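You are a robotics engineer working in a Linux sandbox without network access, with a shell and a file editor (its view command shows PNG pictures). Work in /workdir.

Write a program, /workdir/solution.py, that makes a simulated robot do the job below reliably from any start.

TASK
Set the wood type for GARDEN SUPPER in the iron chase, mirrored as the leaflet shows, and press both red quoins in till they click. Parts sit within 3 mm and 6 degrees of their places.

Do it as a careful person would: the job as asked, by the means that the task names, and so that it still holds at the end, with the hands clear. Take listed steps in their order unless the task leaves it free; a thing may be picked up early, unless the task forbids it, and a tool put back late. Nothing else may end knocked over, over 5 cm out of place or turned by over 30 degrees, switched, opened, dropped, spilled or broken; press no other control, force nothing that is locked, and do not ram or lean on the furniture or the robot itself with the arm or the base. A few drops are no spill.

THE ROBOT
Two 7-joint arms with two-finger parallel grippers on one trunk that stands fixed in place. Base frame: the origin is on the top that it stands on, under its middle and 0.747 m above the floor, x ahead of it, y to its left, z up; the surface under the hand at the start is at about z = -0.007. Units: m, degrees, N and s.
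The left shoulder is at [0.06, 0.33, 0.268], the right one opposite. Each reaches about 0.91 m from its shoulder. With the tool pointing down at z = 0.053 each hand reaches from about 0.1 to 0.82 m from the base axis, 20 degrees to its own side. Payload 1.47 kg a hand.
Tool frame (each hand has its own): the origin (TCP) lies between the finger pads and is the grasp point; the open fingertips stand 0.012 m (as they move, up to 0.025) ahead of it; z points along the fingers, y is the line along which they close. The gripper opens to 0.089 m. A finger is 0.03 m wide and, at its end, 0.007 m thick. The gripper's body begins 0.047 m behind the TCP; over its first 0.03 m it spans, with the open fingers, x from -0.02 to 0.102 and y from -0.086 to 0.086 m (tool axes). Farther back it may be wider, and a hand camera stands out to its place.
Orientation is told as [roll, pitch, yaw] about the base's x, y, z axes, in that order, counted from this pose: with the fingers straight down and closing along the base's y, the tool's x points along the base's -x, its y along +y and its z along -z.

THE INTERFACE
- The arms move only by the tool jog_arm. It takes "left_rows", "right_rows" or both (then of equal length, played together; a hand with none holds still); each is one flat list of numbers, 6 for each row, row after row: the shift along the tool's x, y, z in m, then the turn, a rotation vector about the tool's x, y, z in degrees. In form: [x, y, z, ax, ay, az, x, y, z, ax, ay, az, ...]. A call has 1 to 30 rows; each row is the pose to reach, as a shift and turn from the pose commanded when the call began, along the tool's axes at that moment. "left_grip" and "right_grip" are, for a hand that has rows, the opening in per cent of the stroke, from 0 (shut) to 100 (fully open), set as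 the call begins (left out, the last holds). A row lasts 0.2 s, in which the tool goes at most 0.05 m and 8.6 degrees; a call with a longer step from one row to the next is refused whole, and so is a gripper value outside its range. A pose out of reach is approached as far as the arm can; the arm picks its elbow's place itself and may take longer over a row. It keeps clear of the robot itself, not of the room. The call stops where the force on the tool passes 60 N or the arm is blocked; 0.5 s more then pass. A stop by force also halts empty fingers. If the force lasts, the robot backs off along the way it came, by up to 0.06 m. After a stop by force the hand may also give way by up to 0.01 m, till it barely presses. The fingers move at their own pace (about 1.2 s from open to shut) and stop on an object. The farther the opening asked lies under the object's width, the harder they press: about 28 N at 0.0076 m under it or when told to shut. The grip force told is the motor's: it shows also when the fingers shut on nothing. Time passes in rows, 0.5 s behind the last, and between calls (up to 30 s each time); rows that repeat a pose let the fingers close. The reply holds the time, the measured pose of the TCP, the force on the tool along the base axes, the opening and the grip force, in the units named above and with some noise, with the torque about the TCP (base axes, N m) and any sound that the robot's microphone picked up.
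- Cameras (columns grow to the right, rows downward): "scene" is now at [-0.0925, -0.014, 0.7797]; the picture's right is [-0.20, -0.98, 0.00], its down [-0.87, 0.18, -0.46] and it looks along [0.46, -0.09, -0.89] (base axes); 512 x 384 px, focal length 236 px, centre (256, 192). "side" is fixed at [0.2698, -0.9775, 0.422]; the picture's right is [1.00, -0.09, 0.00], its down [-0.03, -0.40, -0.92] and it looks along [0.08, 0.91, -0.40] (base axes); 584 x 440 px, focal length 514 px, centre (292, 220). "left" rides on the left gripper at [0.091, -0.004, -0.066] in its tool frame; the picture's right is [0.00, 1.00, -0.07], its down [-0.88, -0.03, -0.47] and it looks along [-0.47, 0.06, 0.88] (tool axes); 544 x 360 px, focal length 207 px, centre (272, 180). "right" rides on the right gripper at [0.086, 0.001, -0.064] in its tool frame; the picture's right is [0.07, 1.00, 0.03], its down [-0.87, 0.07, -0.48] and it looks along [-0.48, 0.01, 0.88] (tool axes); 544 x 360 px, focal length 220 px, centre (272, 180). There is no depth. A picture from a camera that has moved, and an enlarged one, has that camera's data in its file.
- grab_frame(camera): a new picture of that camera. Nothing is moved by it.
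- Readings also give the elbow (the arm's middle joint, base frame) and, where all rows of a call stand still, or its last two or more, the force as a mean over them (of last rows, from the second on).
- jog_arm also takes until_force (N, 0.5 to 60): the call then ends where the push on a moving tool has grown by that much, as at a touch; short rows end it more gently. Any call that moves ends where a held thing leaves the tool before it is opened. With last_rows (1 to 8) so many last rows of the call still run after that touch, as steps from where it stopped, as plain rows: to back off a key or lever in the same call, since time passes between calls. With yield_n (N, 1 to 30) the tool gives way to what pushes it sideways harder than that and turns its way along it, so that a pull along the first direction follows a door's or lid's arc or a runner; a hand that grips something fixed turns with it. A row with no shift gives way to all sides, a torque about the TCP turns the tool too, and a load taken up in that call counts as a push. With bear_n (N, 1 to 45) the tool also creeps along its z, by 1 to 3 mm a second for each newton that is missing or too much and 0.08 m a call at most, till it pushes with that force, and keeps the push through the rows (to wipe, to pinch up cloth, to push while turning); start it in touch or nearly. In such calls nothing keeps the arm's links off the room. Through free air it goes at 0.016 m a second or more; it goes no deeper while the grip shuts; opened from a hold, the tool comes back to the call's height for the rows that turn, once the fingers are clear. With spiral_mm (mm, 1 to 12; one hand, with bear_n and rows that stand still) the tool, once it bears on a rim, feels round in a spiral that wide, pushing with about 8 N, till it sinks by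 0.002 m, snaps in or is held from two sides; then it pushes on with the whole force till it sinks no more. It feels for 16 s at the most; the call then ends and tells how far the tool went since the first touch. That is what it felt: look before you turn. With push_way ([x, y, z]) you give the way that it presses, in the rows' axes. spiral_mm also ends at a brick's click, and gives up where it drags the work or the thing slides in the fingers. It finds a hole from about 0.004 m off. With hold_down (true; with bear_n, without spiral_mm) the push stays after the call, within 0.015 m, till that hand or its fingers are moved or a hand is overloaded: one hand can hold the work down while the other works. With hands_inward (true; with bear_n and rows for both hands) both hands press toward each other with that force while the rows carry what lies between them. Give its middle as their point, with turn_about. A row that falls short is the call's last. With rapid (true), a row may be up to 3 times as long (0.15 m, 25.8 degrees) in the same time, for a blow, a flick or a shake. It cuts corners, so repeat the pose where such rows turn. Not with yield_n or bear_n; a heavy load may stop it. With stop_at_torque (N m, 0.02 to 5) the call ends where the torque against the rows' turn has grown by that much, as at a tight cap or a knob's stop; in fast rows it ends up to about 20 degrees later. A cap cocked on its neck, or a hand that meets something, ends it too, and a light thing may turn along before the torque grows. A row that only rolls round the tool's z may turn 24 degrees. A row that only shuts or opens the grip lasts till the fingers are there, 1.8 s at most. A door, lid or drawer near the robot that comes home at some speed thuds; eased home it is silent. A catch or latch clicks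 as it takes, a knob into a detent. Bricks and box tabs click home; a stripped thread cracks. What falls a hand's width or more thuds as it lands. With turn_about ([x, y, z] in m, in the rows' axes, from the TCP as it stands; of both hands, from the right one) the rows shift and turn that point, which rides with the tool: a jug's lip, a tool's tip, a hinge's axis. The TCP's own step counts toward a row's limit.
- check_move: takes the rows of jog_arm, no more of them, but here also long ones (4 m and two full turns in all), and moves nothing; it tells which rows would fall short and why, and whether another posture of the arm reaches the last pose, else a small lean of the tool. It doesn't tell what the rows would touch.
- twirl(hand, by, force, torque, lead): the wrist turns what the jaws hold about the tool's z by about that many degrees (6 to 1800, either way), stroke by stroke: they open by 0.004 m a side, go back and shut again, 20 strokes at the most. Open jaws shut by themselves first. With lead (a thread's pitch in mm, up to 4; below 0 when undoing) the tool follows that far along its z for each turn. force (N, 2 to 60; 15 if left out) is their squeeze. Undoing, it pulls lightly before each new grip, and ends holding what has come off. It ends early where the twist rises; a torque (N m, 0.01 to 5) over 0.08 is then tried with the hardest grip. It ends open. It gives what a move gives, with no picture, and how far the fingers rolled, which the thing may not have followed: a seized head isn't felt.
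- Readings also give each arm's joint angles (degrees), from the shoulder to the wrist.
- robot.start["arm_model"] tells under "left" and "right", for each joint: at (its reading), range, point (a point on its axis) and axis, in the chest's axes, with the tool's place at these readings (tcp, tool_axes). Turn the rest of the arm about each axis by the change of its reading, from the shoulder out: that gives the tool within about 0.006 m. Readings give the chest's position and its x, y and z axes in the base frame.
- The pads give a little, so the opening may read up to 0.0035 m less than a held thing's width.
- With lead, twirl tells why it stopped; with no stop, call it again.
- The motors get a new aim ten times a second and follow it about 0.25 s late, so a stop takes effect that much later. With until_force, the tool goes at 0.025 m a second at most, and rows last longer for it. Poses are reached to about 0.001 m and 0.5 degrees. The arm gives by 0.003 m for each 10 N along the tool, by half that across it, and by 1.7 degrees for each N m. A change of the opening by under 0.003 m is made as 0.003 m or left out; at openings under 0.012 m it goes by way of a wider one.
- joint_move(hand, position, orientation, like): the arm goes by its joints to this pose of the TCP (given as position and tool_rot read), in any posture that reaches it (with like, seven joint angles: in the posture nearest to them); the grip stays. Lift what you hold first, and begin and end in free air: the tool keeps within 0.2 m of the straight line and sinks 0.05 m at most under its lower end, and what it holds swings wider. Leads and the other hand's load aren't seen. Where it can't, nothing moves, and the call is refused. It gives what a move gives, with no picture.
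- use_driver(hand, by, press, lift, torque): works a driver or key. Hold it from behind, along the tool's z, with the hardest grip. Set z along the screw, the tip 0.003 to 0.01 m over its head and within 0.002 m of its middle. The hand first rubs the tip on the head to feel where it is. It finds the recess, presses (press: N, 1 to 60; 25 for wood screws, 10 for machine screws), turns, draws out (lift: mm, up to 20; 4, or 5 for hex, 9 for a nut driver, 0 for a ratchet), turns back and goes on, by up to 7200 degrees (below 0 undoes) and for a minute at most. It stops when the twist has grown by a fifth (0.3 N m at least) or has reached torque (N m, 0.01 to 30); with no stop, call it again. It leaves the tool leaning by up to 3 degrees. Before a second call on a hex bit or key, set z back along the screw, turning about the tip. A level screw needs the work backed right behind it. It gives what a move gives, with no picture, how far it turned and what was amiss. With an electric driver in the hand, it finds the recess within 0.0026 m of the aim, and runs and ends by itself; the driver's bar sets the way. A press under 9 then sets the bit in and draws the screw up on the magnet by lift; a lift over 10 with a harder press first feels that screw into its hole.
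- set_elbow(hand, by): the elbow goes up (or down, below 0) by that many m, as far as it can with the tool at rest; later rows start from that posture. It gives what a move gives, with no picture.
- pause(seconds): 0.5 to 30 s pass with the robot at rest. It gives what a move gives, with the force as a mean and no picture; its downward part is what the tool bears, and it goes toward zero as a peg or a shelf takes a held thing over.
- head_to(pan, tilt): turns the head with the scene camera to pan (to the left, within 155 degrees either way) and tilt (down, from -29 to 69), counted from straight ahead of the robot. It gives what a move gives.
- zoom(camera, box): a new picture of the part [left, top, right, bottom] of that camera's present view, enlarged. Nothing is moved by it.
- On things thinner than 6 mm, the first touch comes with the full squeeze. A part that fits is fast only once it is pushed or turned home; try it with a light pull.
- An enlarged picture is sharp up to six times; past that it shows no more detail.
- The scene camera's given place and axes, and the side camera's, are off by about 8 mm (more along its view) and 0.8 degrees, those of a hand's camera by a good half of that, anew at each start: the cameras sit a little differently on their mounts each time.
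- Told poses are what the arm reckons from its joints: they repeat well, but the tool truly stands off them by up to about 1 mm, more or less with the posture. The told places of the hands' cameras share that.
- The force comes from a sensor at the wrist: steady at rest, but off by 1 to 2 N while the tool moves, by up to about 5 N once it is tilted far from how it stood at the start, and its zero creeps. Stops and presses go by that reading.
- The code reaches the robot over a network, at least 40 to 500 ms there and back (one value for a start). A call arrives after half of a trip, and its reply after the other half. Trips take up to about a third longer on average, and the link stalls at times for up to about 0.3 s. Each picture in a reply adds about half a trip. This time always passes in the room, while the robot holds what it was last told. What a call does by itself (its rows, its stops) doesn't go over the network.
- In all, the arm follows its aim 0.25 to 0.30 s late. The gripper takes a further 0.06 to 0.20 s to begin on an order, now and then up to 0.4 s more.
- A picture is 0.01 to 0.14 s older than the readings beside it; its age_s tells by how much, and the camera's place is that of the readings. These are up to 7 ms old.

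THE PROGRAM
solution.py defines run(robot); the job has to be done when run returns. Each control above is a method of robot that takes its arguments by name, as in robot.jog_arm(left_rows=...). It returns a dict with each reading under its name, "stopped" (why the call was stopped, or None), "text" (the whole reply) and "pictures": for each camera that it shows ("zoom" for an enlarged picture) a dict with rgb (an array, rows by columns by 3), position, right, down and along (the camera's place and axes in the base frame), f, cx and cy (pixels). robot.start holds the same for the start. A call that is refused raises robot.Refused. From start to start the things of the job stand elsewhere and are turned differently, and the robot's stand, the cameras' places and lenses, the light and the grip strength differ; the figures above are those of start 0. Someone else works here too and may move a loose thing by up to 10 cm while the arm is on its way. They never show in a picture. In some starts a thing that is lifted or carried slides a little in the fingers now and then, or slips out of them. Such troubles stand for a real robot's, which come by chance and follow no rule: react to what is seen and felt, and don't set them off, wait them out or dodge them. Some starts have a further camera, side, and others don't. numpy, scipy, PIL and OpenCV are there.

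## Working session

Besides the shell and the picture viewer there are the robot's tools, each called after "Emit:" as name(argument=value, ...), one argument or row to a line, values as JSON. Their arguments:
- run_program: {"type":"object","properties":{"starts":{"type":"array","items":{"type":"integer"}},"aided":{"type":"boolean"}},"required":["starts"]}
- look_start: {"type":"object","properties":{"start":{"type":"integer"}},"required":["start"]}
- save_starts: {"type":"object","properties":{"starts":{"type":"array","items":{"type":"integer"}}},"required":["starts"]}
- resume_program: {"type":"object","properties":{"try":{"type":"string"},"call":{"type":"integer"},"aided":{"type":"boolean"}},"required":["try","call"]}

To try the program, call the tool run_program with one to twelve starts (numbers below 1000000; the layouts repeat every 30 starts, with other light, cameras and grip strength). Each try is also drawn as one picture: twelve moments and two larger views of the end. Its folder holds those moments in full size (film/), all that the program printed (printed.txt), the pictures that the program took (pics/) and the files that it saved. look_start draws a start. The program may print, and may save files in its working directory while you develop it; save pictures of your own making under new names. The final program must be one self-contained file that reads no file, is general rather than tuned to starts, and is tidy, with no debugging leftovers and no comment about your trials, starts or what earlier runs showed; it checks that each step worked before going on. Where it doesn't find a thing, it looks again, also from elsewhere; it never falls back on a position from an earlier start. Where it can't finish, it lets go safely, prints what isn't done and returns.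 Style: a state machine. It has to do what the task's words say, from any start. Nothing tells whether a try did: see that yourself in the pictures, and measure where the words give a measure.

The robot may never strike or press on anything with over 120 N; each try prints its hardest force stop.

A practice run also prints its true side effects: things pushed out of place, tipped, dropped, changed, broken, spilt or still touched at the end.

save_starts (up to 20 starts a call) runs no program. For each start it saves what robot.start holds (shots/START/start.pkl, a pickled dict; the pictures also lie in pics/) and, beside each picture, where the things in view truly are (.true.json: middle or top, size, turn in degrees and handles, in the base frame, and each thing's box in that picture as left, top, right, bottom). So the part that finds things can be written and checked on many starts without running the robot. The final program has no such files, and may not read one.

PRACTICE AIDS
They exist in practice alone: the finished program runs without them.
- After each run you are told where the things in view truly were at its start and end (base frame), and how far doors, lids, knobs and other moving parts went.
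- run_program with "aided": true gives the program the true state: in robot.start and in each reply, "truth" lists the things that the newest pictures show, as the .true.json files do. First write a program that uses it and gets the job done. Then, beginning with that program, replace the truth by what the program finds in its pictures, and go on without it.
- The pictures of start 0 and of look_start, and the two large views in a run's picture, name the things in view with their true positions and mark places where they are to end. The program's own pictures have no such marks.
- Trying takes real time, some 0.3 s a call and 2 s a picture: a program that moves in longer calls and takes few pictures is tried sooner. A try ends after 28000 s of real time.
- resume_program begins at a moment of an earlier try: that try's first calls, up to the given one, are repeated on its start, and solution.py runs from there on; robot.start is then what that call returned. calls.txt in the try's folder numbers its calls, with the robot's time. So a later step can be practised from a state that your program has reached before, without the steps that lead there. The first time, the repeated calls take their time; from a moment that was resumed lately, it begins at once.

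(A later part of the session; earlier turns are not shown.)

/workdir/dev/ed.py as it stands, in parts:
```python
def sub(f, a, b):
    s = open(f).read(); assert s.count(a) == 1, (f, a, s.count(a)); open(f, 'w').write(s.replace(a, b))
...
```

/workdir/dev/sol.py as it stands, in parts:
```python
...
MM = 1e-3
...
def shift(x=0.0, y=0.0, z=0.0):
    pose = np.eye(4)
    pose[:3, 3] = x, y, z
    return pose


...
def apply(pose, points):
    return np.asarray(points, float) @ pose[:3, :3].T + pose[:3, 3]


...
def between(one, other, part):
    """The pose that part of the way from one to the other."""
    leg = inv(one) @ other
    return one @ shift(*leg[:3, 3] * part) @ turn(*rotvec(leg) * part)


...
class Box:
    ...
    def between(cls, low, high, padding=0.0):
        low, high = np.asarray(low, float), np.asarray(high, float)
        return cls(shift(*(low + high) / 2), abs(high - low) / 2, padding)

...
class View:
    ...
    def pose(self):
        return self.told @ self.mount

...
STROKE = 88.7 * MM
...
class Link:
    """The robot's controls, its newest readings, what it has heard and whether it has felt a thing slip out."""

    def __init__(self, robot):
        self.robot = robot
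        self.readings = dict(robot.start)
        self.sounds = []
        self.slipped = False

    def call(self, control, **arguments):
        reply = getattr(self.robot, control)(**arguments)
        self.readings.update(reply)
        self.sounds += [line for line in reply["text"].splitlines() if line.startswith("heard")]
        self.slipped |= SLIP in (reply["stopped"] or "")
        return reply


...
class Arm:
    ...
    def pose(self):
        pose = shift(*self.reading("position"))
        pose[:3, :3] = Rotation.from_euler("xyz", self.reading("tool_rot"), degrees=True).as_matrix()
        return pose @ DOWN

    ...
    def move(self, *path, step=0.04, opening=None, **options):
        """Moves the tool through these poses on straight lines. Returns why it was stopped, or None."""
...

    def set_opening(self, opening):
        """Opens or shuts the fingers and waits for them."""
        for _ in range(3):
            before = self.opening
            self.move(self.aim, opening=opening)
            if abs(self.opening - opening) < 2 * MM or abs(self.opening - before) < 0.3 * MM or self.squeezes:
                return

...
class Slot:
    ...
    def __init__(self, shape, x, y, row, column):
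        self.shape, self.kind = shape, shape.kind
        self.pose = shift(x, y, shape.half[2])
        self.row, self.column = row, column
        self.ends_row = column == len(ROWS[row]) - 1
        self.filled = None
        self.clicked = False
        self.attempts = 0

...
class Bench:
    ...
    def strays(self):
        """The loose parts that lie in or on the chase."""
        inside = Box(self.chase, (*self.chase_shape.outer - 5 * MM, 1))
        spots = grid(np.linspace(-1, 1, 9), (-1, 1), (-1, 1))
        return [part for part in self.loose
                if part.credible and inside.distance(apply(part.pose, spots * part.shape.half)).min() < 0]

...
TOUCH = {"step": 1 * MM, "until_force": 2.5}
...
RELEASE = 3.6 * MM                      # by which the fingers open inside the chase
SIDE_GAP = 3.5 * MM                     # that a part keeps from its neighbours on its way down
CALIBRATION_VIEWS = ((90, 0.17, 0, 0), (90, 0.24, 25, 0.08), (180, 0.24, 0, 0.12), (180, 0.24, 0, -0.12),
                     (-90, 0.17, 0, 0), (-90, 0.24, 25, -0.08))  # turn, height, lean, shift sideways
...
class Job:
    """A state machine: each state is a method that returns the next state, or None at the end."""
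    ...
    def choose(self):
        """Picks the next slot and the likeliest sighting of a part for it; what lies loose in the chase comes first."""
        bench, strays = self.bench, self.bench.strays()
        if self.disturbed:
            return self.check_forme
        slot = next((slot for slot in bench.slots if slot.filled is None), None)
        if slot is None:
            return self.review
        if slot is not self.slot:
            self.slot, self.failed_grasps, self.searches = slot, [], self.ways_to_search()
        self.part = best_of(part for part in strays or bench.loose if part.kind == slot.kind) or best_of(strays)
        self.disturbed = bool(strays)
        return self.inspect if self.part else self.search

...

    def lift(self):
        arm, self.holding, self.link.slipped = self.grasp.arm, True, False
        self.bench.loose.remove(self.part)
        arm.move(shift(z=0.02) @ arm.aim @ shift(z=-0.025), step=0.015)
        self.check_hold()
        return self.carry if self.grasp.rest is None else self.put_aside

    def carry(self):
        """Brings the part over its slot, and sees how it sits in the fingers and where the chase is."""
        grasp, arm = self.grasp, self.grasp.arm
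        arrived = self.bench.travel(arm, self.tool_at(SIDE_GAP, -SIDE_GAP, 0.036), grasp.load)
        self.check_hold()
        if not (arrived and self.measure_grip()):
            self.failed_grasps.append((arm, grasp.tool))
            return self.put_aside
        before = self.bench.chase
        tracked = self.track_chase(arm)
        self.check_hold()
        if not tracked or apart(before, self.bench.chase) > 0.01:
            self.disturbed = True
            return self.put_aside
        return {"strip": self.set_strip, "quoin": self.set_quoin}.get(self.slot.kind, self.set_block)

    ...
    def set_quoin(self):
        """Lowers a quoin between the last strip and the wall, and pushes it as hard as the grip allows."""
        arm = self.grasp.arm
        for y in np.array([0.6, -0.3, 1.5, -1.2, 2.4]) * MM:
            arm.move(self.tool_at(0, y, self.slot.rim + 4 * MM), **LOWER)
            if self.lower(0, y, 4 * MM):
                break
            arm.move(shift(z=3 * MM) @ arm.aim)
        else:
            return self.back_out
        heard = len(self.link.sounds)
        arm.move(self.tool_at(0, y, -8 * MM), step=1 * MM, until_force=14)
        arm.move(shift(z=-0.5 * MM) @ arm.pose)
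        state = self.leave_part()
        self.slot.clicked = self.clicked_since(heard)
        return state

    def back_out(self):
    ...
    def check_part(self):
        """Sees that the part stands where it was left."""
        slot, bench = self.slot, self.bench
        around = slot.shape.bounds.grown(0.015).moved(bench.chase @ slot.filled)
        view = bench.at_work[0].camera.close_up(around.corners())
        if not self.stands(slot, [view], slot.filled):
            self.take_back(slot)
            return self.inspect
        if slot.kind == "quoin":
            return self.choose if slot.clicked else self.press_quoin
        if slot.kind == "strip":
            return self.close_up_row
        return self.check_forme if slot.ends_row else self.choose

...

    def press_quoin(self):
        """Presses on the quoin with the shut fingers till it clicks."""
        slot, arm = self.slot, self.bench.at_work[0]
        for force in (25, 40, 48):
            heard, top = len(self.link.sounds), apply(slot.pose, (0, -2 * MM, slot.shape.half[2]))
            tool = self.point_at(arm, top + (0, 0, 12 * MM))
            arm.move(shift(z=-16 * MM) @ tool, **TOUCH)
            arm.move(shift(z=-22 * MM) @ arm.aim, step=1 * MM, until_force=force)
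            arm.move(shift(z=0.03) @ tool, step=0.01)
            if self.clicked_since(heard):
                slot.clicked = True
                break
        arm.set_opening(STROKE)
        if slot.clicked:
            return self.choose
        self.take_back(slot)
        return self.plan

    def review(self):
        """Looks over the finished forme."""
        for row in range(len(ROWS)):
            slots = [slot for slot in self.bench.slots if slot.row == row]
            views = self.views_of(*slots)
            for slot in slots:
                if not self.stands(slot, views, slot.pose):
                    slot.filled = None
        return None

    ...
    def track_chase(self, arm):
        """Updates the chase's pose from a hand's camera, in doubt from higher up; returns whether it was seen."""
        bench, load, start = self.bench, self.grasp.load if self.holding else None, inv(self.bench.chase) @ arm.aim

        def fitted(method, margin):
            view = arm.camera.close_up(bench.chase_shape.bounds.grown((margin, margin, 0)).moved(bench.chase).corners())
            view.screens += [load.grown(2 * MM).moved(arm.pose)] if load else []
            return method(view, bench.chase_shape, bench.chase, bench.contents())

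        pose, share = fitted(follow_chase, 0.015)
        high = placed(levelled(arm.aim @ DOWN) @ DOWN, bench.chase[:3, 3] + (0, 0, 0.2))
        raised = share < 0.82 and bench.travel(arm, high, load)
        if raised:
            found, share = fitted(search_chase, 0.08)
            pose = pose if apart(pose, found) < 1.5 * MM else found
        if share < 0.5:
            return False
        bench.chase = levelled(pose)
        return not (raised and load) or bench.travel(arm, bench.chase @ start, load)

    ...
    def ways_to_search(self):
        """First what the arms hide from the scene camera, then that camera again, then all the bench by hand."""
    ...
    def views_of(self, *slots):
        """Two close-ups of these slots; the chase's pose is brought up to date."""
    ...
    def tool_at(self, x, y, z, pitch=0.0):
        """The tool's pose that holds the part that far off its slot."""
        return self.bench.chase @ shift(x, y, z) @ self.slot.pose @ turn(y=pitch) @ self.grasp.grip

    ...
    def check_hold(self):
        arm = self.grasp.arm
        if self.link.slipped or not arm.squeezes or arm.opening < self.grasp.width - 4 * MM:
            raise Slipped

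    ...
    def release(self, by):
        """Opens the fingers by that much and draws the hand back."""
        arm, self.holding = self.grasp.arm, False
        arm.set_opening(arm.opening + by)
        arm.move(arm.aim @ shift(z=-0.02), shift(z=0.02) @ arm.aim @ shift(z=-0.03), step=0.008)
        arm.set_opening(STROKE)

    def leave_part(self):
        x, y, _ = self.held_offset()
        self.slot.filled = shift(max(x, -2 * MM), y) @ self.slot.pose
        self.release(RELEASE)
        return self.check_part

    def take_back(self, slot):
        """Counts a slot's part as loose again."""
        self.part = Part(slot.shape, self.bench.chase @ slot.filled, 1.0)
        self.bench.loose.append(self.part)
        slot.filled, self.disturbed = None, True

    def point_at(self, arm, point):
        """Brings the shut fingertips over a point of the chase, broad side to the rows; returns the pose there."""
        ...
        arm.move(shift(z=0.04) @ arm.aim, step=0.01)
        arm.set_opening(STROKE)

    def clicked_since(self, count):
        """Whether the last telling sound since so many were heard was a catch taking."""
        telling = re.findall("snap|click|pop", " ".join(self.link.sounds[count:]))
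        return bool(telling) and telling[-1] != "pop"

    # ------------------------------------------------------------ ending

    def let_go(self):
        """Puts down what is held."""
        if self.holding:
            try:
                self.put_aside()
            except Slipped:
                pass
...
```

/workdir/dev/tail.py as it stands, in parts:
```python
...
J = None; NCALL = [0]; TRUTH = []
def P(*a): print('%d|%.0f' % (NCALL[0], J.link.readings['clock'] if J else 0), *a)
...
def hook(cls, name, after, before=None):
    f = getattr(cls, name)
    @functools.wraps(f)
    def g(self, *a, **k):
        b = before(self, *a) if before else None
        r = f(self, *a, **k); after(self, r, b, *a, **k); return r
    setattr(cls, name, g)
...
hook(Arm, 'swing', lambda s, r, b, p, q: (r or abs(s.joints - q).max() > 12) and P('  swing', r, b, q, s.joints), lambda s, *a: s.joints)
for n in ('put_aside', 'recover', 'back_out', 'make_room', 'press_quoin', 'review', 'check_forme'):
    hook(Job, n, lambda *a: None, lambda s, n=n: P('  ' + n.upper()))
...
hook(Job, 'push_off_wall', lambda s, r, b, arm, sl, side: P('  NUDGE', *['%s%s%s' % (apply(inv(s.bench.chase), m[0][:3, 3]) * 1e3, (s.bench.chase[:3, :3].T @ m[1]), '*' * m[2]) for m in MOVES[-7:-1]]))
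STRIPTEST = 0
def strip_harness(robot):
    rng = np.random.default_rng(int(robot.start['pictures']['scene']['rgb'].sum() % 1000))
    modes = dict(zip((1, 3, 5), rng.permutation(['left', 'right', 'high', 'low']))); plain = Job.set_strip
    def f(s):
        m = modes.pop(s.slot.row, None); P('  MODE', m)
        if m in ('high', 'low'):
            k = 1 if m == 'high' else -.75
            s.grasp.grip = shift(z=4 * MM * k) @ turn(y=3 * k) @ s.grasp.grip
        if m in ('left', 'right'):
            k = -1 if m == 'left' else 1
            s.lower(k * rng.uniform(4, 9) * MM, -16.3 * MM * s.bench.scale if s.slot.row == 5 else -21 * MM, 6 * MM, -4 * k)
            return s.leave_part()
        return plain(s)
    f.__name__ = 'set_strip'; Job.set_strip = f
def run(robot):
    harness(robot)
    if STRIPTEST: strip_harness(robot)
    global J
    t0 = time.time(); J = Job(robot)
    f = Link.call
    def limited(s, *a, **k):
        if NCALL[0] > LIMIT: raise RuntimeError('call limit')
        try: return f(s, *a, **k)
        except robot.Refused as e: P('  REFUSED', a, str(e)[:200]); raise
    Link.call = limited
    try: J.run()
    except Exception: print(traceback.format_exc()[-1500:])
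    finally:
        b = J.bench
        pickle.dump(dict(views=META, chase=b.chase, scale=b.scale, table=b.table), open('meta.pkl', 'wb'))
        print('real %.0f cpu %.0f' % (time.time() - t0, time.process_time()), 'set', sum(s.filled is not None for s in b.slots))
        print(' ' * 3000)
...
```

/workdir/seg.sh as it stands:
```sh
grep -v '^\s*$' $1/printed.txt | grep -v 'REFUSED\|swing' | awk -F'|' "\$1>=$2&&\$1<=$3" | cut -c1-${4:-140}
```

```bash
cd /workdir && cp -r src /tmp/src_v3 && python3 - <<'EOF'
import sys; sys.path.insert(0, 'dev')
from ed import *
sub(E, '''    """The robot's controls, its newest readings, what it has heard and whether it has felt a thing slip out."""
''', '''    """The robot's controls, its newest readings, and whether it has heard a catch take or felt a thing slip out."""
''')
sub(E, '''        self.sounds = []
        self.slipped = False
''', '''        self.latched = self.slipped = False
''')
sub(E, '''        self.sounds += [line for line in reply["text"].splitlines() if line.startswith("heard")]
''', '''        heard = " ".join(line for line in reply["text"].splitlines() if line.startswith("heard"))
        for sound in re.findall("snap|click|pop", heard):
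            self.latched = sound != "pop"
''')
sub(E, '''    def set_opening(self, opening):
''', '''    def bear(self, force):
        """Pushes along the tool with that force for a moment, and gives way to the sides."""
        self.link.call("jog_arm", **{f"{self.name}_rows": [0.0] * 6 * 7}, bear_n=force, yield_n=1)
        self.aim = self.pose

    def set_opening(self, opening):
''')
sub(F, '''        self.clicked = False
''', '''        self.pressed = self.clicked = False
''')
sub(H, '''CALIBRATION_VIEWS = ((90''', '''PRESSES = (1, 8, 16, 25, 35, 45)        # N, the steps by which a quoin is pressed and let off
CALIBRATION_VIEWS = ((90''')
sub(H, '''            self.slot, self.failed_grasps, self.searches = slot, [], self.ways_to_search()
''', '''            self.slot, self.failed_grasps, self.searches = slot, [], self.ways_to_search()
            self.link.latched = False
''')
between(H, '''    def lift(self):''', '''    def carry(self):''', '''    def lift(self):
        """Lifts the part; one that lies in the chase is first tried with a light pull."""
        arm, self.link.slipped = self.grasp.arm, False
        if self.part in self.bench.strays():
            arm.move(arm.pose)
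            if arm.move(shift(z=8 * MM) @ arm.aim, step=1 * MM, until_force=5) and not self.link.slipped:
                return self.leave_fast
        self.holding, self.slot.pressed, self.link.latched = True, False, False
        self.bench.loose.remove(self.part)
        arm.move(shift(z=0.02) @ arm.aim @ shift(z=-0.025), step=0.015)
        self.check_hold()
        return self.carry if self.grasp.rest is None else self.put_aside

    def leave_fast(self):
        """Lets go of a part that is fast in the chase; a quoin that is fast after pressing is home."""
        self.failed_grasps.append((self.grasp.arm, self.grasp.tool))
        self.link.latched |= self.slot.pressed and self.part.kind == "quoin"
        self.release(RELEASE)
        return self.inspect

''')
sub(H, '''        heard = len(self.link.sounds)
        arm.move(self.tool_at(0, y, -8 * MM), step=1 * MM, until_force=14)
        arm.move(shift(z=-0.5 * MM) @ arm.pose)
        state = self.leave_part()
        self.slot.clicked = self.clicked_since(heard)
        return state
''', '''        arm.move(self.tool_at(0, y, -8 * MM), step=1 * MM, until_force=14)
        arm.move(shift(z=-0.5 * MM) @ arm.pose)
        return self.leave_part()
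''')
sub(H, '''            return self.choose if slot.clicked else self.press_quoin
''', '''            return self.lock_quoin
''')
between(H, '''    def press_quoin(self):''', '''    def review(self):''', '''    def lock_quoin(self):
        """Presses the quoin till it has clicked and stays in; one that doesn't is to be set anew."""
        slot = self.slot
        for _ in range(2):
            if not self.link.latched:
                self.press(self.bench.at_work[0], slot)
                self.views_of(slot)
        slot.clicked = self.link.latched
        if slot.clicked:
            return self.choose
        self.take_back(slot)
        return self.plan

''')
between(H, '''    def clicked_since(self, count):''', '''    # ------------------------------------------------------------ ending''', '''    def press(self, arm, slot):
        """Bears on a quoin with the shut fingers, harder and harder till it clicks, and eases off again."""
        tool = self.point_at(arm, apply(slot.pose, (0, -2 * MM, slot.shape.half[2] + 12 * MM)))
        arm.move(shift(z=-16 * MM) @ tool, **TOUCH)
        for force in PRESSES[1:]:
            arm.bear(force)
            if self.link.latched:
                break
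        else:
            arm.move(shift(z=-3 * MM) @ arm.aim, step=1 * MM)
        for less in reversed(PRESSES[:PRESSES.index(force)]):
            arm.bear(less)
        slot.pressed = True
        for _ in range(2):
            if not arm.move(shift(z=0.03) @ tool, step=5 * MM):
                break
        arm.set_opening(STROKE)

''')
sub(H, '''        if share < 0.5:
            return False
''', '''        if share < 0.65:
            return False
''')
sub(T, "'make_room', 'press_quoin', 'review'", "'make_room', 'lock_quoin', 'leave_fast', 'review'")
sub(T, "STRIPTEST = 0\n", '''STRIPTEST = 0
hook(Arm, 'bear', lambda s, r, b, f: P('  bear', f, s.pose[:3, 3] * 1e3, s.force, '%.1f' % (s.opening * 1e3)))
DEAF = 0
def deaf_harness(robot):
    # quoin 1: sounds are withheld (the pull has to tell); quoin 2: the first round of presses is left out
    f = Link.call; press = Job.press; left = [2]
    def call(s, *a, **k):
        before = s.latched; r = f(s, *a, **k)
        if J and J.slot is not None and J.slot.kind == 'quoin' and J.slot.column == 0: s.latched = before
        return r
    Link.call = call
    def p(s, arm, slot):
        if slot.column == 1 and left[0]:
            left[0] -= 1; slot.pressed = True; P('  SKIPPED PRESS'); return
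        press(s, arm, slot)
    Job.press = p
''')
sub(T, "    if STRIPTEST: strip_harness(robot)\n", "    if STRIPTEST: strip_harness(robot)\n    if DEAF: deaf_harness(robot)\n")
EOF
grep -n "sounds\|clicked_since\|press_quoin" src/*.py dev/tail.py lg.sh; sed -n 1,16p src/a_base.py; cat lg.sh; sed -i 's/^DEAF = 0/DEAF = 1/' dev/tail.py; sh mk.sh; awk 'length>120' dev/sol.py | head
```

```text
dev/tail.py:94:    # quoin 1: sounds are withheld (the pull has to tell); quoin 2: the first round of presses is left out
"""Sets the wood type for GARDEN SUPPER in the chase, mirrored, and presses both quoins in.

The scene camera finds the chase and the parts, and the hands' cameras measure them by fitting their outlines.
Each part is lowered beside its place and slid home by touch, row by row from the far wall. `Job` is the state machine.
"""

import copy
import itertools
import re
from functools import lru_cache, partial

import cv2
import numpy as np
from scipy import ndimage
from scipy.optimize import least_squares
from scipy.spatial.transform import Rotation
# condensed log: hides routine lines
grep -v '^\s*$' $1/printed.txt | grep -Ev '  chase True.*share [0-9.]*$|HIGH (0.9|1.0)|cost [01].* aside|  leave |  slide True|sits .* True|grip True|pick .* cost [012]\.[0-9] lean [0-9]+ .*lift|REFUSED|  swing |LOOK.*tilt[0-9] |LOOK.*tilt0|LOOK.*tilt1[0-9] |REVIEW|RECOVER|  push True|PUT_ASIDE| cal |survey|SHORT|  around |PRESS_Q|CHECK_FORME|heard: snap' | sed 's/; the commanded pose.*//; s/(row \([0-9]\), place \([0-9]\))/\1.\2/' | awk '{k=$2 $3; if ($2=="tumbled" && $NF=="None") k="tn"; else if ($2!="NOGO") k=NR; if (k==last) {n++; next} if (n) print "   ... +" n; n=0; last=k; print}' | cut -c1-${2:-125}
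```

Emit:
run_program(
  starts=[163,129,115,160,125,116,121],
  aided=true,
)

```text
start 163: the program ran to its end; ended at 1572 s after 867 calls; force stops 0; side effects: none; picture: runs/055_start163/film.png
truly, at the start (base frame, m): iron chase middle [0.323, 0.002, 0.003], turned -83.0 degrees; letter g block middle [0.489, 0.029, 0.005], turned 159.0 degrees; letter a block middle [0.389, 0.142, 0.009], turned -73.0 degrees; letter r block middle [0.221, 0.247, 0.012], turned -61.0 degrees; letter d block middle [0.468, -0.082, 0.005], turned 109.0 degrees; letter e block middle [0.169, -0.305, 0.005], turned -100.0 degrees; letter n block middle [0.375, 0.25, 0.012], turned 66.0 degrees; spacing strip middle [0.36, -0.211, 0.006], turned 88.0 degrees; leaf block middle [0.47, 0.144, 0.01], turned 109.0 degrees; daisy block middle [0.1, -0.241, 0.005], turned -30.0 degrees; leaf block middle [0.232, 0.148, 0.005], turned 68.0 degrees; spacing strip middle [0.431, -0.273, 0.006], turned -131.0 degrees; letter s block middle [0.496, -0.168, 0.012], turned -36.0 degrees; letter u block middle [0.369, 0.411, 0.012], turned 65.0 degrees; letter p block middle [0.378, 0.344, 0.012], turned 149.0 degrees; letter p block middle [0.163, 0.246, 0.005], turned -17.0 degrees
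truly, at the end (base frame, m): iron chase middle [0.324, 0.004, 0.003], turned -82.0 degrees; letter g block middle [0.386, -0.045, 0.014], turned -82.0 degrees; letter a block middle [0.383, -0.021, 0.014], turned -82.0 degrees; letter r block middle [0.38, 0.003, 0.014], turned -82.0 degrees; letter d block middle [0.377, 0.025, 0.014], turned -82.0 degrees; letter e block middle [0.297, 0.038, 0.014], turned -82.0 degrees; letter n block middle [0.371, 0.068, 0.014], turned -82.0 degrees; spacing strip middle [0.357, 0.008, 0.009], turned -82.0 degrees; leaf block middle [0.346, -0.035, 0.014], turned 98.0 degrees; daisy block middle [0.34, 0.007, 0.014], turned -82.0 degrees; leaf block middle [0.335, 0.048, 0.014], turned 98.0 degrees; spacing strip middle [0.324, 0.005, 0.009], turned 98.0 degrees; letter s block middle [0.31, -0.058, 0.014], turned -82.0 degrees; letter u block middle [0.307, -0.033, 0.014], turned -82.0 degrees; letter p block middle [0.3, 0.016, 0.014], turned -82.0 degrees; letter p block middle [0.303, -0.008, 0.014], turned -82.0 degrees

start 129: the program ran to its end; ended at 1685 s after 879 calls; force stops 0; side effects: none; picture: runs/055_start129/film.png
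truly, at the start (base frame, m): iron chase middle [0.315, -0.071, 0.002], turned -95.0 degrees; letter g block middle [0.123, 0.058, 0.004], turned 8.0 degrees; letter a block middle [0.491, 0.121, 0.01], turned -106.0 degrees; letter r block middle [0.534, 0.281, 0.01], turned 120.0 degrees; letter d block middle [0.295, -0.251, 0.01], turned -61.0 degrees; letter e block middle [0.156, -0.496, 0.004], turned -153.0 degrees; letter n block middle [0.128, -0.125, 0.004], turned 45.0 degrees; spacing strip middle [0.337, -0.345, 0.004], turned -91.0 degrees; leaf block middle [0.25, 0.126, 0.01], turned 161.0 degrees; daisy block middle [0.179, -0.447, 0.01], turned -166.0 degrees; leaf block middle [0.34, 0.062, 0.007], turned 109.0 degrees; spacing strip middle [0.401, -0.438, 0.004], turned -158.0 degrees; letter s block middle [0.438, 0.149, 0.01], turned -179.0 degrees; letter u block middle [0.551, 0.175, 0.01], turned -108.0 degrees; letter p block middle [0.358, -0.2, 0.004], turned 136.0 degrees; letter p block middle [0.095, 0.145, 0.004], turned -9.0 degrees
truly, at the end (base frame, m): iron chase middle [0.315, -0.071, 0.002], turned -95.0 degrees; letter g block middle [0.367, -0.134, 0.013], turned -95.0 degrees; letter a block middle [0.369, -0.109, 0.013], turned -95.0 degrees; letter r block middle [0.371, -0.085, 0.013], turned -95.0 degrees; letter d block middle [0.374, -0.061, 0.013], turned -95.0 degrees; letter e block middle [0.296, -0.03, 0.013], turned -95.0 degrees; letter n block middle [0.378, -0.016, 0.013], turned -95.0 degrees; spacing strip middle [0.35, -0.074, 0.007], turned 85.0 degrees; leaf block middle [0.336, -0.028, 0.013], turned -95.0 degrees; daisy block middle [0.332, -0.072, 0.013], turned -95.0 degrees; leaf block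 middle [0.328, -0.116, 0.013], turned 85.0 degrees; spacing strip middle [0.315, -0.071, 0.007], turned 85.0 degrees; letter s block middle [0.287, -0.13, 0.013], turned -95.0 degrees; letter u block middle [0.289, -0.104, 0.013], turned -95.0 degrees; letter p block middle [0.292, -0.078, 0.013], turned -95.0 degrees; letter p block middle [0.294, -0.053, 0.013], turned -95.0 degrees

start 115: the program ran to its end; ended at 2071 s after 920 calls; force stops 0; side effects: none; picture: runs/055_start115/film.png
truly, at the start (base frame, m): iron chase middle [0.295, -0.136, 0.003], turned -97.0 degrees; letter g block middle [0.477, -0.043, 0.012], turned -38.0 degrees; letter a block middle [0.445, -0.251, 0.005], turned -168.0 degrees; letter r block middle [0.238, 0.056, 0.012], turned 180.0 degrees; letter d block middle [0.518, -0.003, 0.012], turned 27.0 degrees; letter e block middle [0.502, -0.242, 0.005], turned -125.0 degrees; letter n block middle [0.085, -0.16, 0.005], turned 172.0 degrees; spacing strip middle [0.351, -0.417, 0.006], turned 82.0 degrees; leaf block middle [0.176, -0.543, 0.012], turned 125.0 degrees; daisy block middle [0.409, 0.071, 0.012], turned 113.0 degrees; leaf block middle [0.42, 0.151, 0.012], turned 98.0 degrees; spacing strip middle [0.342, -0.273, 0.0], turned 173.0 degrees; letter s block middle [0.417, -0.468, 0.012], turned 50.0 degrees; letter u block middle [0.287, -0.388, 0.012], turned -15.0 degrees; letter p block middle [0.537, 0.15, 0.012], turned 175.0 degrees; letter p block middle [0.244, 0.155, 0.012], turned -142.0 degrees
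truly, at the end (base frame, m): iron chase middle [0.296, -0.136, 0.003], turned -97.0 degrees; letter g block middle [0.344, -0.198, 0.014], turned -97.0 degrees; letter a block middle [0.347, -0.174, 0.014], turned -97.0 degrees; letter r block middle [0.35, -0.151, 0.014], turned -97.0 degrees; letter d block middle [0.353, -0.128, 0.014], turned -97.0 degrees; letter e block middle [0.279, -0.096, 0.014], turned -97.0 degrees; letter n block middle [0.358, -0.085, 0.014], turned -97.0 degrees; spacing strip middle [0.296, -0.135, 0.009], turned -97.0 degrees; leaf block middle [0.308, -0.179, 0.014], turned 83.0 degrees; daisy block middle [0.313, -0.137, 0.014], turned 83.0 degrees; leaf block middle [0.318, -0.096, 0.014], turned 83.0 degrees; spacing strip middle [0.329, -0.139, 0.009], turned -97.0 degrees; letter s block middle [0.268, -0.191, 0.014], turned -97.0 degrees; letter u block middle [0.271, -0.166, 0.014], turned -97.0 degrees; letter p block middle [0.274, -0.142, 0.014], turned -97.0 degrees; letter p block middle [0.277, -0.118, 0.014], turned -97.0 degrees

start 160: the program ran to its end; ended at 1963 s after 998 calls; force stops 3, the hardest at 60 N; side effects: none; picture: runs/055_start160/film.png
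truly, at the start (base frame, m): iron chase middle [0.304, 0.088, 0.002], turned -95.0 degrees; letter g block middle [0.155, 0.023, 0.004], turned -103.0 degrees; letter a block middle [0.477, -0.011, 0.004], turned -98.0 degrees; letter r block middle [0.174, 0.199, 0.004], turned -81.0 degrees; letter d block middle [0.228, 0.265, 0.01], turned 38.0 degrees; letter e block middle [0.17, -0.044, 0.004], turned 152.0 degrees; letter n block middle [-0.008, 0.143, 0.004], turned -100.0 degrees; spacing strip middle [0.337, -0.156, 0.004], turned -50.0 degrees; leaf block middle [0.489, 0.126, 0.004], turned 97.0 degrees; daisy block middle [0.44, 0.056, 0.004], turned -123.0 degrees; leaf block middle [0.253, 0.452, 0.01], turned 33.0 degrees; spacing strip middle [0.454, -0.249, 0.004], turned -84.0 degrees; letter s block middle [0.339, 0.381, 0.01], turned 122.0 degrees; letter u block middle [0.193, 0.402, 0.01], turned 20.0 degrees; letter p block middle [0.276, -0.352, 0.004], turned -154.0 degrees; letter p block middle [0.352, 0.335, 0.01], turned 7.0 degrees
truly, at the end (base frame, m): iron chase middle [0.306, 0.092, 0.002], turned -97.0 degrees; letter g block middle [0.358, 0.026, 0.014], turned -97.0 degrees; letter a block middle [0.361, 0.051, 0.014], turned -97.0 degrees; letter r block middle [0.363, 0.076, 0.014], turned -97.0 degrees; letter d block middle [0.366, 0.1, 0.014], turned -97.0 degrees; letter e block middle [0.369, 0.122, 0.014], turned -97.0 degrees; letter n block middle [0.372, 0.146, 0.014], turned -97.0 degrees; spacing strip middle [0.342, 0.088, 0.008], turned 83.0 degrees; leaf block middle [0.319, 0.046, 0.014], turned 83.0 degrees; daisy block middle [0.324, 0.091, 0.014], turned 83.0 degrees; leaf block middle [0.329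, 0.135, 0.014], turned -97.0 degrees; spacing strip middle [0.261, 0.098, 0.008], turned 83.0 degrees; letter s block middle [0.277, 0.033, 0.014], turned -97.0 degrees; letter u block middle [0.28, 0.059, 0.014], turned -97.0 degrees; letter p block middle [0.283, 0.085, 0.014], turned -97.0 degrees; letter p block middle [0.286, 0.111, 0.014], turned -97.0 degrees

start 125: the program ran to its end; ended at 1513 s after 820 calls; force stops 0; side effects: none; picture: runs/055_start125/film.png
truly, at the start (base frame, m): iron chase middle [0.317, 0.017, 0.003], turned -100.0 degrees; letter g block middle [0.46, 0.106, 0.005], turned -163.0 degrees; letter a block middle [0.116, 0.053, 0.005], turned -66.0 degrees; letter r block middle [0.42, 0.33, 0.011], turned 92.0 degrees; letter d block middle [0.18, 0.09, 0.005], turned 4.0 degrees; letter e block middle [0.454, -0.136, 0.011], turned 4.0 degrees; letter n block middle [0.488, 0.393, 0.011], turned 137.0 degrees; spacing strip middle [0.37, -0.216, 0.006], turned 98.0 degrees; leaf block middle [0.505, 0.026, 0.005], turned 81.0 degrees; daisy block middle [0.069, -0.229, 0.005], turned 89.0 degrees; leaf block middle [0.311, 0.159, 0.01], turned -117.0 degrees; spacing strip middle [0.47, -0.069, -0.001], turned 151.0 degrees; letter s block middle [0.362, -0.37, 0.011], turned 108.0 degrees; letter u block middle [0.218, 0.315, 0.011], turned 66.0 degrees; letter p block middle [0.3, 0.251, 0.011], turned 153.0 degrees; letter p block middle [0.359, 0.41, 0.011], turned -29.0 degrees
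truly, at the end (base frame, m): iron chase middle [0.317, 0.017, 0.003], turned -100.0 degrees; letter g block middle [0.361, -0.047, 0.014], turned -100.0 degrees; letter a block middle [0.365, -0.024, 0.014], turned -100.0 degrees; letter r block middle [0.369, -0.001, 0.014], turned -100.0 degrees; letter d block middle [0.373, 0.022, 0.014], turned -100.0 degrees; letter e block middle [0.302, 0.057, 0.014], turned -100.0 degrees; letter n block middle [0.38, 0.064, 0.014], turned -100.0 degrees; spacing strip middle [0.274, 0.025, 0.008], turned -100.0 degrees; leaf block middle [0.326, -0.026, 0.014], turned -100.0 degrees; daisy block middle [0.333, 0.015, 0.014], turned -100.0 degrees; leaf block middle [0.34, 0.056, 0.014], turned -100.0 degrees; spacing strip middle [0.317, 0.017, 0.008], turned -100.0 degrees; letter s block middle [0.286, -0.036, 0.014], turned -100.0 degrees; letter u block middle [0.29, -0.012, 0.014], turned -100.0 degrees; letter p block middle [0.298, 0.036, 0.014], turned -100.0 degrees; letter p block middle [0.294, 0.012, 0.014], turned -100.0 degrees

start 116: the program ran to its end; ended at 1572 s after 776 calls; force stops 0; side effects: none; picture: runs/055_start116/film.png
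truly, at the start (base frame, m): iron chase middle [0.322, 0.029, 0.003], turned -87.0 degrees; letter g block middle [0.261, 0.395, 0.012], turned 168.0 degrees; letter a block middle [0.355, 0.381, 0.012], turned -86.0 degrees; letter r block middle [0.292, -0.179, 0.012], turned 179.0 degrees; letter d block middle [0.445, 0.395, 0.012], turned 18.0 degrees; letter e block middle [0.388, -0.346, 0.012], turned 22.0 degrees; letter n block middle [0.357, 0.266, 0.012], turned -91.0 degrees; spacing strip middle [0.358, -0.214, 0.006], turned 63.0 degrees; leaf block middle [0.247, 0.269, 0.012], turned -2.0 degrees; daisy block middle [0.186, -0.049, 0.005], turned -171.0 degrees; leaf block middle [0.467, 0.096, 0.005], turned -103.0 degrees; spacing strip middle [0.435, -0.216, 0.006], turned 85.0 degrees; letter s block middle [0.404, 0.213, 0.012], turned 119.0 degrees; letter u block middle [0.478, -0.015, 0.005], turned 137.0 degrees; letter p block middle [0.503, -0.065, 0.005], turned -79.0 degrees; letter p block middle [0.165, 0.112, 0.005], turned 83.0 degrees
truly, at the end (base frame, m): iron chase middle [0.322, 0.029, 0.003], turned -87.0 degrees; letter g block middle [0.383, -0.027, 0.015], turned -87.0 degrees; letter a block middle [0.382, -0.001, 0.015], turned -87.0 degrees; letter r block middle [0.381, 0.024, 0.015], turned -87.0 degrees; letter d block middle [0.379, 0.048, 0.015], turned -87.0 degrees; letter e block middle [0.378, 0.07, 0.015], turned -87.0 degrees; letter n block middle [0.377, 0.093, 0.015], turned -87.0 degrees; spacing strip middle [0.322, 0.029, 0.009], turned -87.0 degrees; leaf block middle [0.337, 0.075, 0.015], turned -87.0 degrees; daisy block middle [0.34, 0.031, 0.015], turned -87.0 degrees; leaf block middle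 [0.342, -0.014, 0.015], turned -87.0 degrees; spacing strip middle [0.277, 0.027, 0.009], turned -87.0 degrees; letter s block middle [0.303, -0.034, 0.015], turned -87.0 degrees; letter u block middle [0.302, -0.007, 0.015], turned -87.0 degrees; letter p block middle [0.3, 0.019, 0.015], turned -87.0 degrees; letter p block middle [0.299, 0.044, 0.015], turned -87.0 degrees

start 121: the program ran to its end; ended at 1352 s after 768 calls; force stops 0; side effects: none; picture: runs/055_start121/film.png
truly, at the start (base frame, m): iron chase middle [0.348, -0.013, 0.003], turned -84.0 degrees; letter g block middle [0.492, 0.105, 0.005], turned -162.0 degrees; letter a block middle [0.4, 0.225, 0.011], turned -30.0 degrees; letter r block middle [0.191, 0.233, 0.008], turned 62.0 degrees; letter d block middle [0.492, 0.05, 0.005], turned -68.0 degrees; letter e block middle [0.396, -0.154, 0.011], turned 104.0 degrees; letter n block middle [0.204, -0.081, 0.005], turned 131.0 degrees; spacing strip middle [0.384, -0.253, 0.005], turned 41.0 degrees; leaf block middle [0.363, 0.119, 0.005], turned 97.0 degrees; daisy block middle [0.455, -0.286, 0.011], turned -155.0 degrees; leaf block middle [0.263, 0.183, 0.011], turned -54.0 degrees; spacing strip middle [0.473, -0.089, 0.003], turned -95.0 degrees; letter s block middle [0.374, 0.327, 0.011], turned 116.0 degrees; letter u block middle [0.498, 0.233, 0.011], turned -160.0 degrees; letter p block middle [0.256, -0.296, 0.011], turned 176.0 degrees; letter p block middle [0.486, 0.368, 0.011], turned -49.0 degrees
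truly, at the end (base frame, m): iron chase middle [0.35, -0.013, 0.003], turned -84.0 degrees; letter g block middle [0.415, -0.067, 0.015], turned -84.0 degrees; letter a block middle [0.412, -0.041, 0.015], turned -84.0 degrees; letter r block middle [0.319, 0.047, 0.015], turned -84.0 degrees; letter d block middle [0.407, 0.009, 0.015], turned -84.0 degrees; letter e block middle [0.405, 0.032, 0.015], turned -84.0 degrees; letter n block middle [0.402, 0.055, 0.015], turned -84.0 degrees; spacing strip middle [0.349, -0.013, 0.009], turned -84.0 degrees; leaf block middle [0.362, 0.035, 0.015], turned 96.0 degrees; daisy block middle [0.367, -0.01, 0.015], turned 96.0 degrees; leaf block middle [0.372, -0.056, 0.015], turned -84.0 degrees; spacing strip middle [0.385, -0.008, 0.009], turned -84.0 degrees; letter s block middle [0.333, -0.079, 0.015], turned -84.0 degrees; letter u block middle [0.33, -0.052, 0.015], turned -84.0 degrees; letter p block middle [0.327, -0.025, 0.015], turned -84.0 degrees; letter p block middle [0.324, 0.001, 0.015], turned -84.0 degrees
```

```bash
cd /workdir; cat > q.sh <<'EOF'
for d in "$@"; do echo "== $d"; awk '/LOOK quoin/{q=1} q' $d/printed.txt | grep -E "HEARD|LOCK_Q|leave \[|TAKEBACK|STOP|bear|LEAVE_FAST|SKIPPED|PUT_ASIDE|RECOVER|Done|Not done|Stopped" | sed -E 's/^[0-9]+\|[0-9]+ +//; s/HEARD heard: //; s/STOP jog_arm stopped in row ([0-9]+).*left the tool.*/LEFT/; s/STOP jog_arm stopped in row ([0-9]+) \([a-z]+ hand\): (.{30}).*/STOP(\2)/; s/leave \[.*/LEAVE/; s/^bear ([0-9]+) .*/b\1/; s/TAKEBACK.*/BACK/; s/SKIPPED PRESS/skip/' | tr '\n' ' ' | cut -c1-900; echo; done
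EOF
sh q.sh runs/055_*; grep -B4 -A4 "60 N\|passed\|force" runs/055_start160/printed.txt | cut -c1-190 | head -40
```

```text
== runs/055_start115
LEAVE LOCK_QUOIN b8 b16 b25 b35 snap b45 b35 b25 b16 b8 LEFT b1 b8 b16 b25 b35 b45 b35 b25 b16 b8 LEFT b1 BACK LEAVE_FAST LOCK_QUOIN LEAVE LOCK_QUOIN skip skip BACK PUT_ASIDE LEAVE LOCK_QUOIN b8 b16 snap b25 b16 b8 LEFT b1 Done: the type is set and both quoins have clicked. 

== runs/055_start116
snap LEAVE LOCK_QUOIN b8 b16 b25 b35 b45 b35 b25 b16 b8 LEFT b1 b8 b16 b25 b35 b45 b35 b25 b16 b8 LEFT b1 BACK LEAVE_FAST LOCK_QUOIN snap LEAVE LOCK_QUOIN Done: the type is set and both quoins have clicked. 

== runs/055_start121
snap LEAVE LOCK_QUOIN b8 b16 b25 b35 b45 b35 b25 b16 b8 LEFT b1 b8 b16 b25 b35 b45 b35 b25 b16 b8 LEFT b1 BACK LEAVE_FAST LOCK_QUOIN snap LEAVE LOCK_QUOIN Done: the type is set and both quoins have clicked. 

== runs/055_start125
LEAVE LOCK_QUOIN b8 b16 b25 b35 snap b45 b35 b25 b16 b8 LEFT b1 b8 b16 b25 b35 b45 b35 b25 b16 b8 LEFT b1 BACK LEAVE_FAST LOCK_QUOIN PUT_ASIDE LEAVE LOCK_QUOIN skip skip BACK PUT_ASIDE LEAVE LOCK_QUOIN b8 b16 snap b25 b16 b8 LEFT b1 Done: the type is set and both quoins have clicked. 

== runs/055_start129
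LEAVE LOCK_QUOIN b8 b16 snap b25 b35 b45 b35 b25 b16 b8 LEFT b1 b8 b16 b25 b35 b45 b35 b25 b16 b8 LEFT b1 BACK LEAVE_FAST LOCK_QUOIN LEAVE LOCK_QUOIN skip skip BACK PUT_ASIDE LEAVE LOCK_QUOIN b8 b16 snap b25 b16 b8 LEFT b1 Done: the type is set and both quoins have clicked. 

== runs/055_start160
PUT_ASIDE STOP joint_move stopped (right hand): the held thing left the tool; the commanded pose is now the measured one RECOVER LEAVE LOCK_QUOIN b8 STOP(the force on the tool passed i) b16 STOP(the force on the tool passed i) b25 b35 b45 b35 b25 b16 b8 LEFT b1 b8 STOP(the force on the tool passed i) b16 snap b25 b35 b45 b35 b25 b16 b8 LEFT b1 BACK LEAVE_FAST LOCK_QUOIN LEAVE LOCK_QUOIN skip skip BACK PUT_ASIDE LEAVE LOCK_QUOIN b8 b16 snap b25 b16 b8 LEFT b1 Done: the type is set and both quoins have clicked. 

== runs/055_start163
LEAVE LOCK_QUOIN b8 b16 b25 b35 snap b45 b35 b25 b16 b8 LEFT b1 b8 b16 b25 b35 b45 b35 b25 b16 b8 LEFT b1 BACK LEAVE_FAST LOCK_QUOIN LEAVE LOCK_QUOIN skip skip BACK PUT_ASIDE LEAVE LOCK_QUOIN b8 b16 b25 snap b35 b25 b16 b8 LEFT b1 Done: the type is set and both quoins have clicked. 

786|1599   leave [-3.2  1.8 -0.7] [-0.3  0.7  1.8]
790|1605   sits quoin True 0.84 [-2.4  2.3  0. ] [ 0.   0.  -0.2]
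790|1605   LOCK_QUOIN
795|1618   bear 8 [242.7 133.2  47.8] [-0.4 -1.1  8.6] 0.0
796|1619   STOP jog_arm stopped in row 4 (right hand): the force on the tool passed its limit at 60 N (the readings are from after the stop); the commanded pose is now the me
796|1619   bear 16 [242.2 133.   48.1] [-0.5 -2.   6.5] 1.1
797|1620   STOP jog_arm stopped in row 4 (right hand): the force on the tool passed its limit at 60 N (the readings are from after the stop); the commanded pose is now the me
797|1620   bear 25 [243.1 136.8  48.2] [0.6 0.  0.2] 1.1
798|1623   bear 35 [244.7 141.5  48. ] [ 0.  -1.6 34.2] 0.4
799|1625   bear 45 [244.7 141.5  48. ] [ 0.8  0.2 44.8] 0.4
801|1629   bear 35 [244.  139.7  47.9] [ 1.3  2.1 34.9] 0.0
--
805|1637   STOP jog_arm stopped in row 3 (right hand): the held thing left the tool; the commanded pose is now the measured one
805|1637   bear 1 [241.5 133.2  48.4] [ 0.5 -0.4  1.4] 1.1
815|1654   chase True [306.   91.3   1.3] -96.26 share 0.93
821|1667   bear 8 [244.9 134.7  47.8] [-0.2  0.4  7.9] 0.0
822|1668   STOP jog_arm stopped in row 2 (left hand): the force on the tool passed its limit at 60 N (the readings are from after the stop); the commanded pose is now the mea
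822|1668   bear 16 [244.1 135.5  48.3] [ 0.1 -0.5  0.4] 1.5
823|1670   HEARD heard: snap
823|1670   bear 25 [245.3 134.   47.8] [-1.6  1.8 26.8] 1.5
824|1672   bear 35 [244.4 133.5  48.1] [-2.6  0.7 37.2] 1.5
```

```bash
cd /workdir && sh seg.sh runs/055_start160 770 850 150 | grep -v "sits [A-Zld]" | cut -c1-130 | head -60; for d in runs/055_*; do echo $d; grep -E "bear" $d/printed.txt | head -10 | sed -E 's/.*bear ([0-9]+) \[([^]]*)\].*/\1:\2/' | tr -s ' ' | tr '\n' '|'; echo; grep "sits quoin" $d/printed.txt | sed -E 's/.*sits quoin (True|False) ([0-9.]+) (\[[^]]*\]).*/\3/' | tr -s ' ' | tr '\n' ' '; echo; done
```

```text
772|1570 LOOK quoin (row 7, place 1) -> quoin 0.96 [371 -88   9] yaw145 tilt0
777|1584   pick right cost 1.0 lean 0 open 7.0 w 51.9/52.5 -> lift
781|1589   grip True score 0.93 1 [0.5 0.2 3.7] [-0.   1.1 -0.1] tip 17.5 at 0 1
782|1589   chase True [304.7  88.9   1.7] -95.56 share 1.00
786|1599   leave [-3.2  1.8 -0.7] [-0.3  0.7  1.8]
790|1605   sits quoin True 0.84 [-2.4  2.3  0. ] [ 0.   0.  -0.2]
790|1605   LOCK_QUOIN
795|1618   bear 8 [242.7 133.2  47.8] [-0.4 -1.1  8.6] 0.0
796|1619   STOP jog_arm stopped in row 4 (right hand): the force on the tool passed its limit at 60 N (the readings are from after
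796|1619   bear 16 [242.2 133.   48.1] [-0.5 -2.   6.5] 1.1
797|1620   STOP jog_arm stopped in row 4 (right hand): the force on the tool passed its limit at 60 N (the readings are from after
797|1620   bear 25 [243.1 136.8  48.2] [0.6 0.  0.2] 1.1
798|1623   bear 35 [244.7 141.5  48. ] [ 0.  -1.6 34.2] 0.4
799|1625   bear 45 [244.7 141.5  48. ] [ 0.8  0.2 44.8] 0.4
801|1629   bear 35 [244.  139.7  47.9] [ 1.3  2.1 34.9] 0.0
802|1631   bear 25 [243.6 138.4  47.8] [ 0.1  0.9 25.5] 0.0
803|1633   bear 16 [243.  136.3  48. ] [ 1.5  1.3 16.3] 0.0
804|1635   bear 8 [242.2 133.3  47.9] [1.6 0.  8.3] 0.0
805|1637   STOP jog_arm stopped in row 3 (right hand): the held thing left the tool; the commanded pose is now the measured one
805|1637   bear 1 [241.5 133.2  48.4] [ 0.5 -0.4  1.4] 1.1
815|1654   chase True [306.   91.3   1.3] -96.26 share 0.93
821|1667   bear 8 [244.9 134.7  47.8] [-0.2  0.4  7.9] 0.0
822|1668   STOP jog_arm stopped in row 2 (left hand): the force on the tool passed its limit at 60 N (the readings are from after 
822|1668   bear 16 [244.1 135.5  48.3] [ 0.1 -0.5  0.4] 1.5
823|1670   HEARD heard: snap
823|1670   bear 25 [245.3 134.   47.8] [-1.6  1.8 26.8] 1.5
824|1672   bear 35 [244.4 133.5  48.1] [-2.6  0.7 37.2] 1.5
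825|1674   bear 45 [243.5 133.5  48. ] [-1.6 -0.1 45.3] 1.5
827|1678   bear 35 [243.1 133.3  48. ] [ 1.1 -2.8 33.8] 1.5
828|1680   bear 25 [243.2 133.3  48. ] [-1.1 -1.6 26.8] 1.1
829|1682   bear 16 [243.1 133.6  48. ] [-0.1  0.1 16.7] 0.4
830|1685   bear 8 [241.9 134.1  48. ] [-2.1 -0.2 10.2] 0.0
831|1686   STOP jog_arm stopped in row 3 (left hand): the held thing left the tool; the commanded pose is now the measured one
831|1686   bear 1 [240.6 135.3  48.3] [-0.2 -0.1  0.6] 2.0
838|1694   chase True [306.4  91.1   0.7] -96.27 share 0.91
838|1694   TAKEBACK quoin (row 7, place 1)
843|1709   pick left cost 0.9 lean 0 open 7.0 w 51.9/52.5 -> aside 1
845|1712   LEAVE_FAST
runs/055_start115
8:237. -93.6 49. |16:236.9 -93.2 48.9|25:236.7 -93.2 48.8|35:236.8 -93.4 48.6|45:236.5 -93.6 47.8|35:236.6 -93.6 47.9|25:236.6 -93.6 47.9|16:236.6 -93.6 47.9|8:236.6 -93.7 48. |1:235.2 -94.9 48.3|
[-0.1 -0.7 0. ] [-0.1 -0.4 0. ] [0.2 0.8 0. ] [0.6 1.1 0. ] [-0.3 -0.8 -0.1] [ 0.4 -0.7 -0. ] 
runs/055_start116
8:253.7 62.1 48.8|16:253.6 62. 48.8|25:253.6 62. 48.7|35:253.6 62. 48.7|45:253.5 62. 48.7|35:253.6 62. 48.7|25:253.6 62.1 48.7|16:253.6 62.1 48.8|8:253.7 61.9 48.8|1:252.2 59.8 49.3|
[ 0.5 -0.4 0. ] [0.1 0.3 0. ] [ 0. -0.3 0. ] [ 0.1 -1.1 0.1] [-0. -0.5 0.3] 
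runs/055_start121
8:276.5 16.8 48.8|16:276.4 16.7 48.8|25:276.4 16.7 48.8|35:276.4 16.7 48.7|45:276.4 16.8 48.7|35:276.3 16.7 48.7|25:276.5 16.8 48.8|16:276.4 16.8 48.8|8:276.5 16.7 48.8|1:275.5 15.5 49.2|
[0.1 0.9 0. ] [0.5 0.1 0. ] [-0.3 0.3 0. ] [-0.2 -0.8 0.5] [ 0.1 -0.6 0.5] 
runs/055_start125
8:260.9 61.7 48.3|16:260.9 61.7 48.2|25:260.9 61.7 48.1|35:260.8 61.8 48.1|45:260.7 61.7 47.2|35:260.7 61.7 47.2|25:260.8 61.7 47.3|16:260.9 61.7 47.3|8:260.5 61.4 47.3|1:259.4 59.4 47.6|
[-0.3 1.4 0. ] [0.3 0.1 0. ] [-0.2 1.4 0. ] [-0.4 0.4 0. ] [ 0.1 -0.2 -0.3] [ 0.4 -0.1 -0.1] 
runs/055_start129
8:252.9 -28.4 47.8|16:252.7 -28.6 47.7|25:252.5 -28.6 46.7|35:252.4 -28.6 46.7|45:252.4 -28.6 46.7|35:252.4 -28.7 46.7|25:252.4 -28.7 46.8|16:252.5 -28.6 46.8|8:252.4 -28.8 46.8|1:251.9 -30. 47.2|
[-0.1 1.1 0. ] [ 0.2 -0.1 0. ] [-0. 1.6 0. ] [-0.1 1.1 0. ] [-0.2 -0.5 0.4] [ 0.4 -0.5 0.3] 
runs/055_start160
8:242.7 133.2 47.8|16:242.2 133. 48.1|25:243.1 136.8 48.2|35:244.7 141.5 48. |45:244.7 141.5 48. |35:244. 139.7 47.9|25:243.6 138.4 47.8|16:243. 136.3 48. |8:242.2 133.3 47.9|1:241.5 133.2 48.4|
[-2.4 2.3 0. ] [-1.1 0.2 0. ] [-0.4 1.4 0. ] [-0.8 1.5 0. ] [-0.4 0.2 -0.1] [ 0.1 0.1 -0.1] 
runs/055_start163
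8:256.5 30.6 48.5|16:256.8 31. 48.8|25:256.6 30.7 48.7|35:256.7 30.7 48.6|45:256.5 30.5 47.3|35:256.2 29.9 47.5|25:256.1 29.9 47.5|16:256.1 29.4 47.6|8:255.7 28.9 47.5|1:254.1 27. 48. |
[-0.5 1.7 0. ] [-0.4 0.2 0. ] [0. 2. 0.] [-0.1 1.9 0. ] [-0.4 -0.1 -0. ] [ 0.6 -0.5 -0.3] 
```

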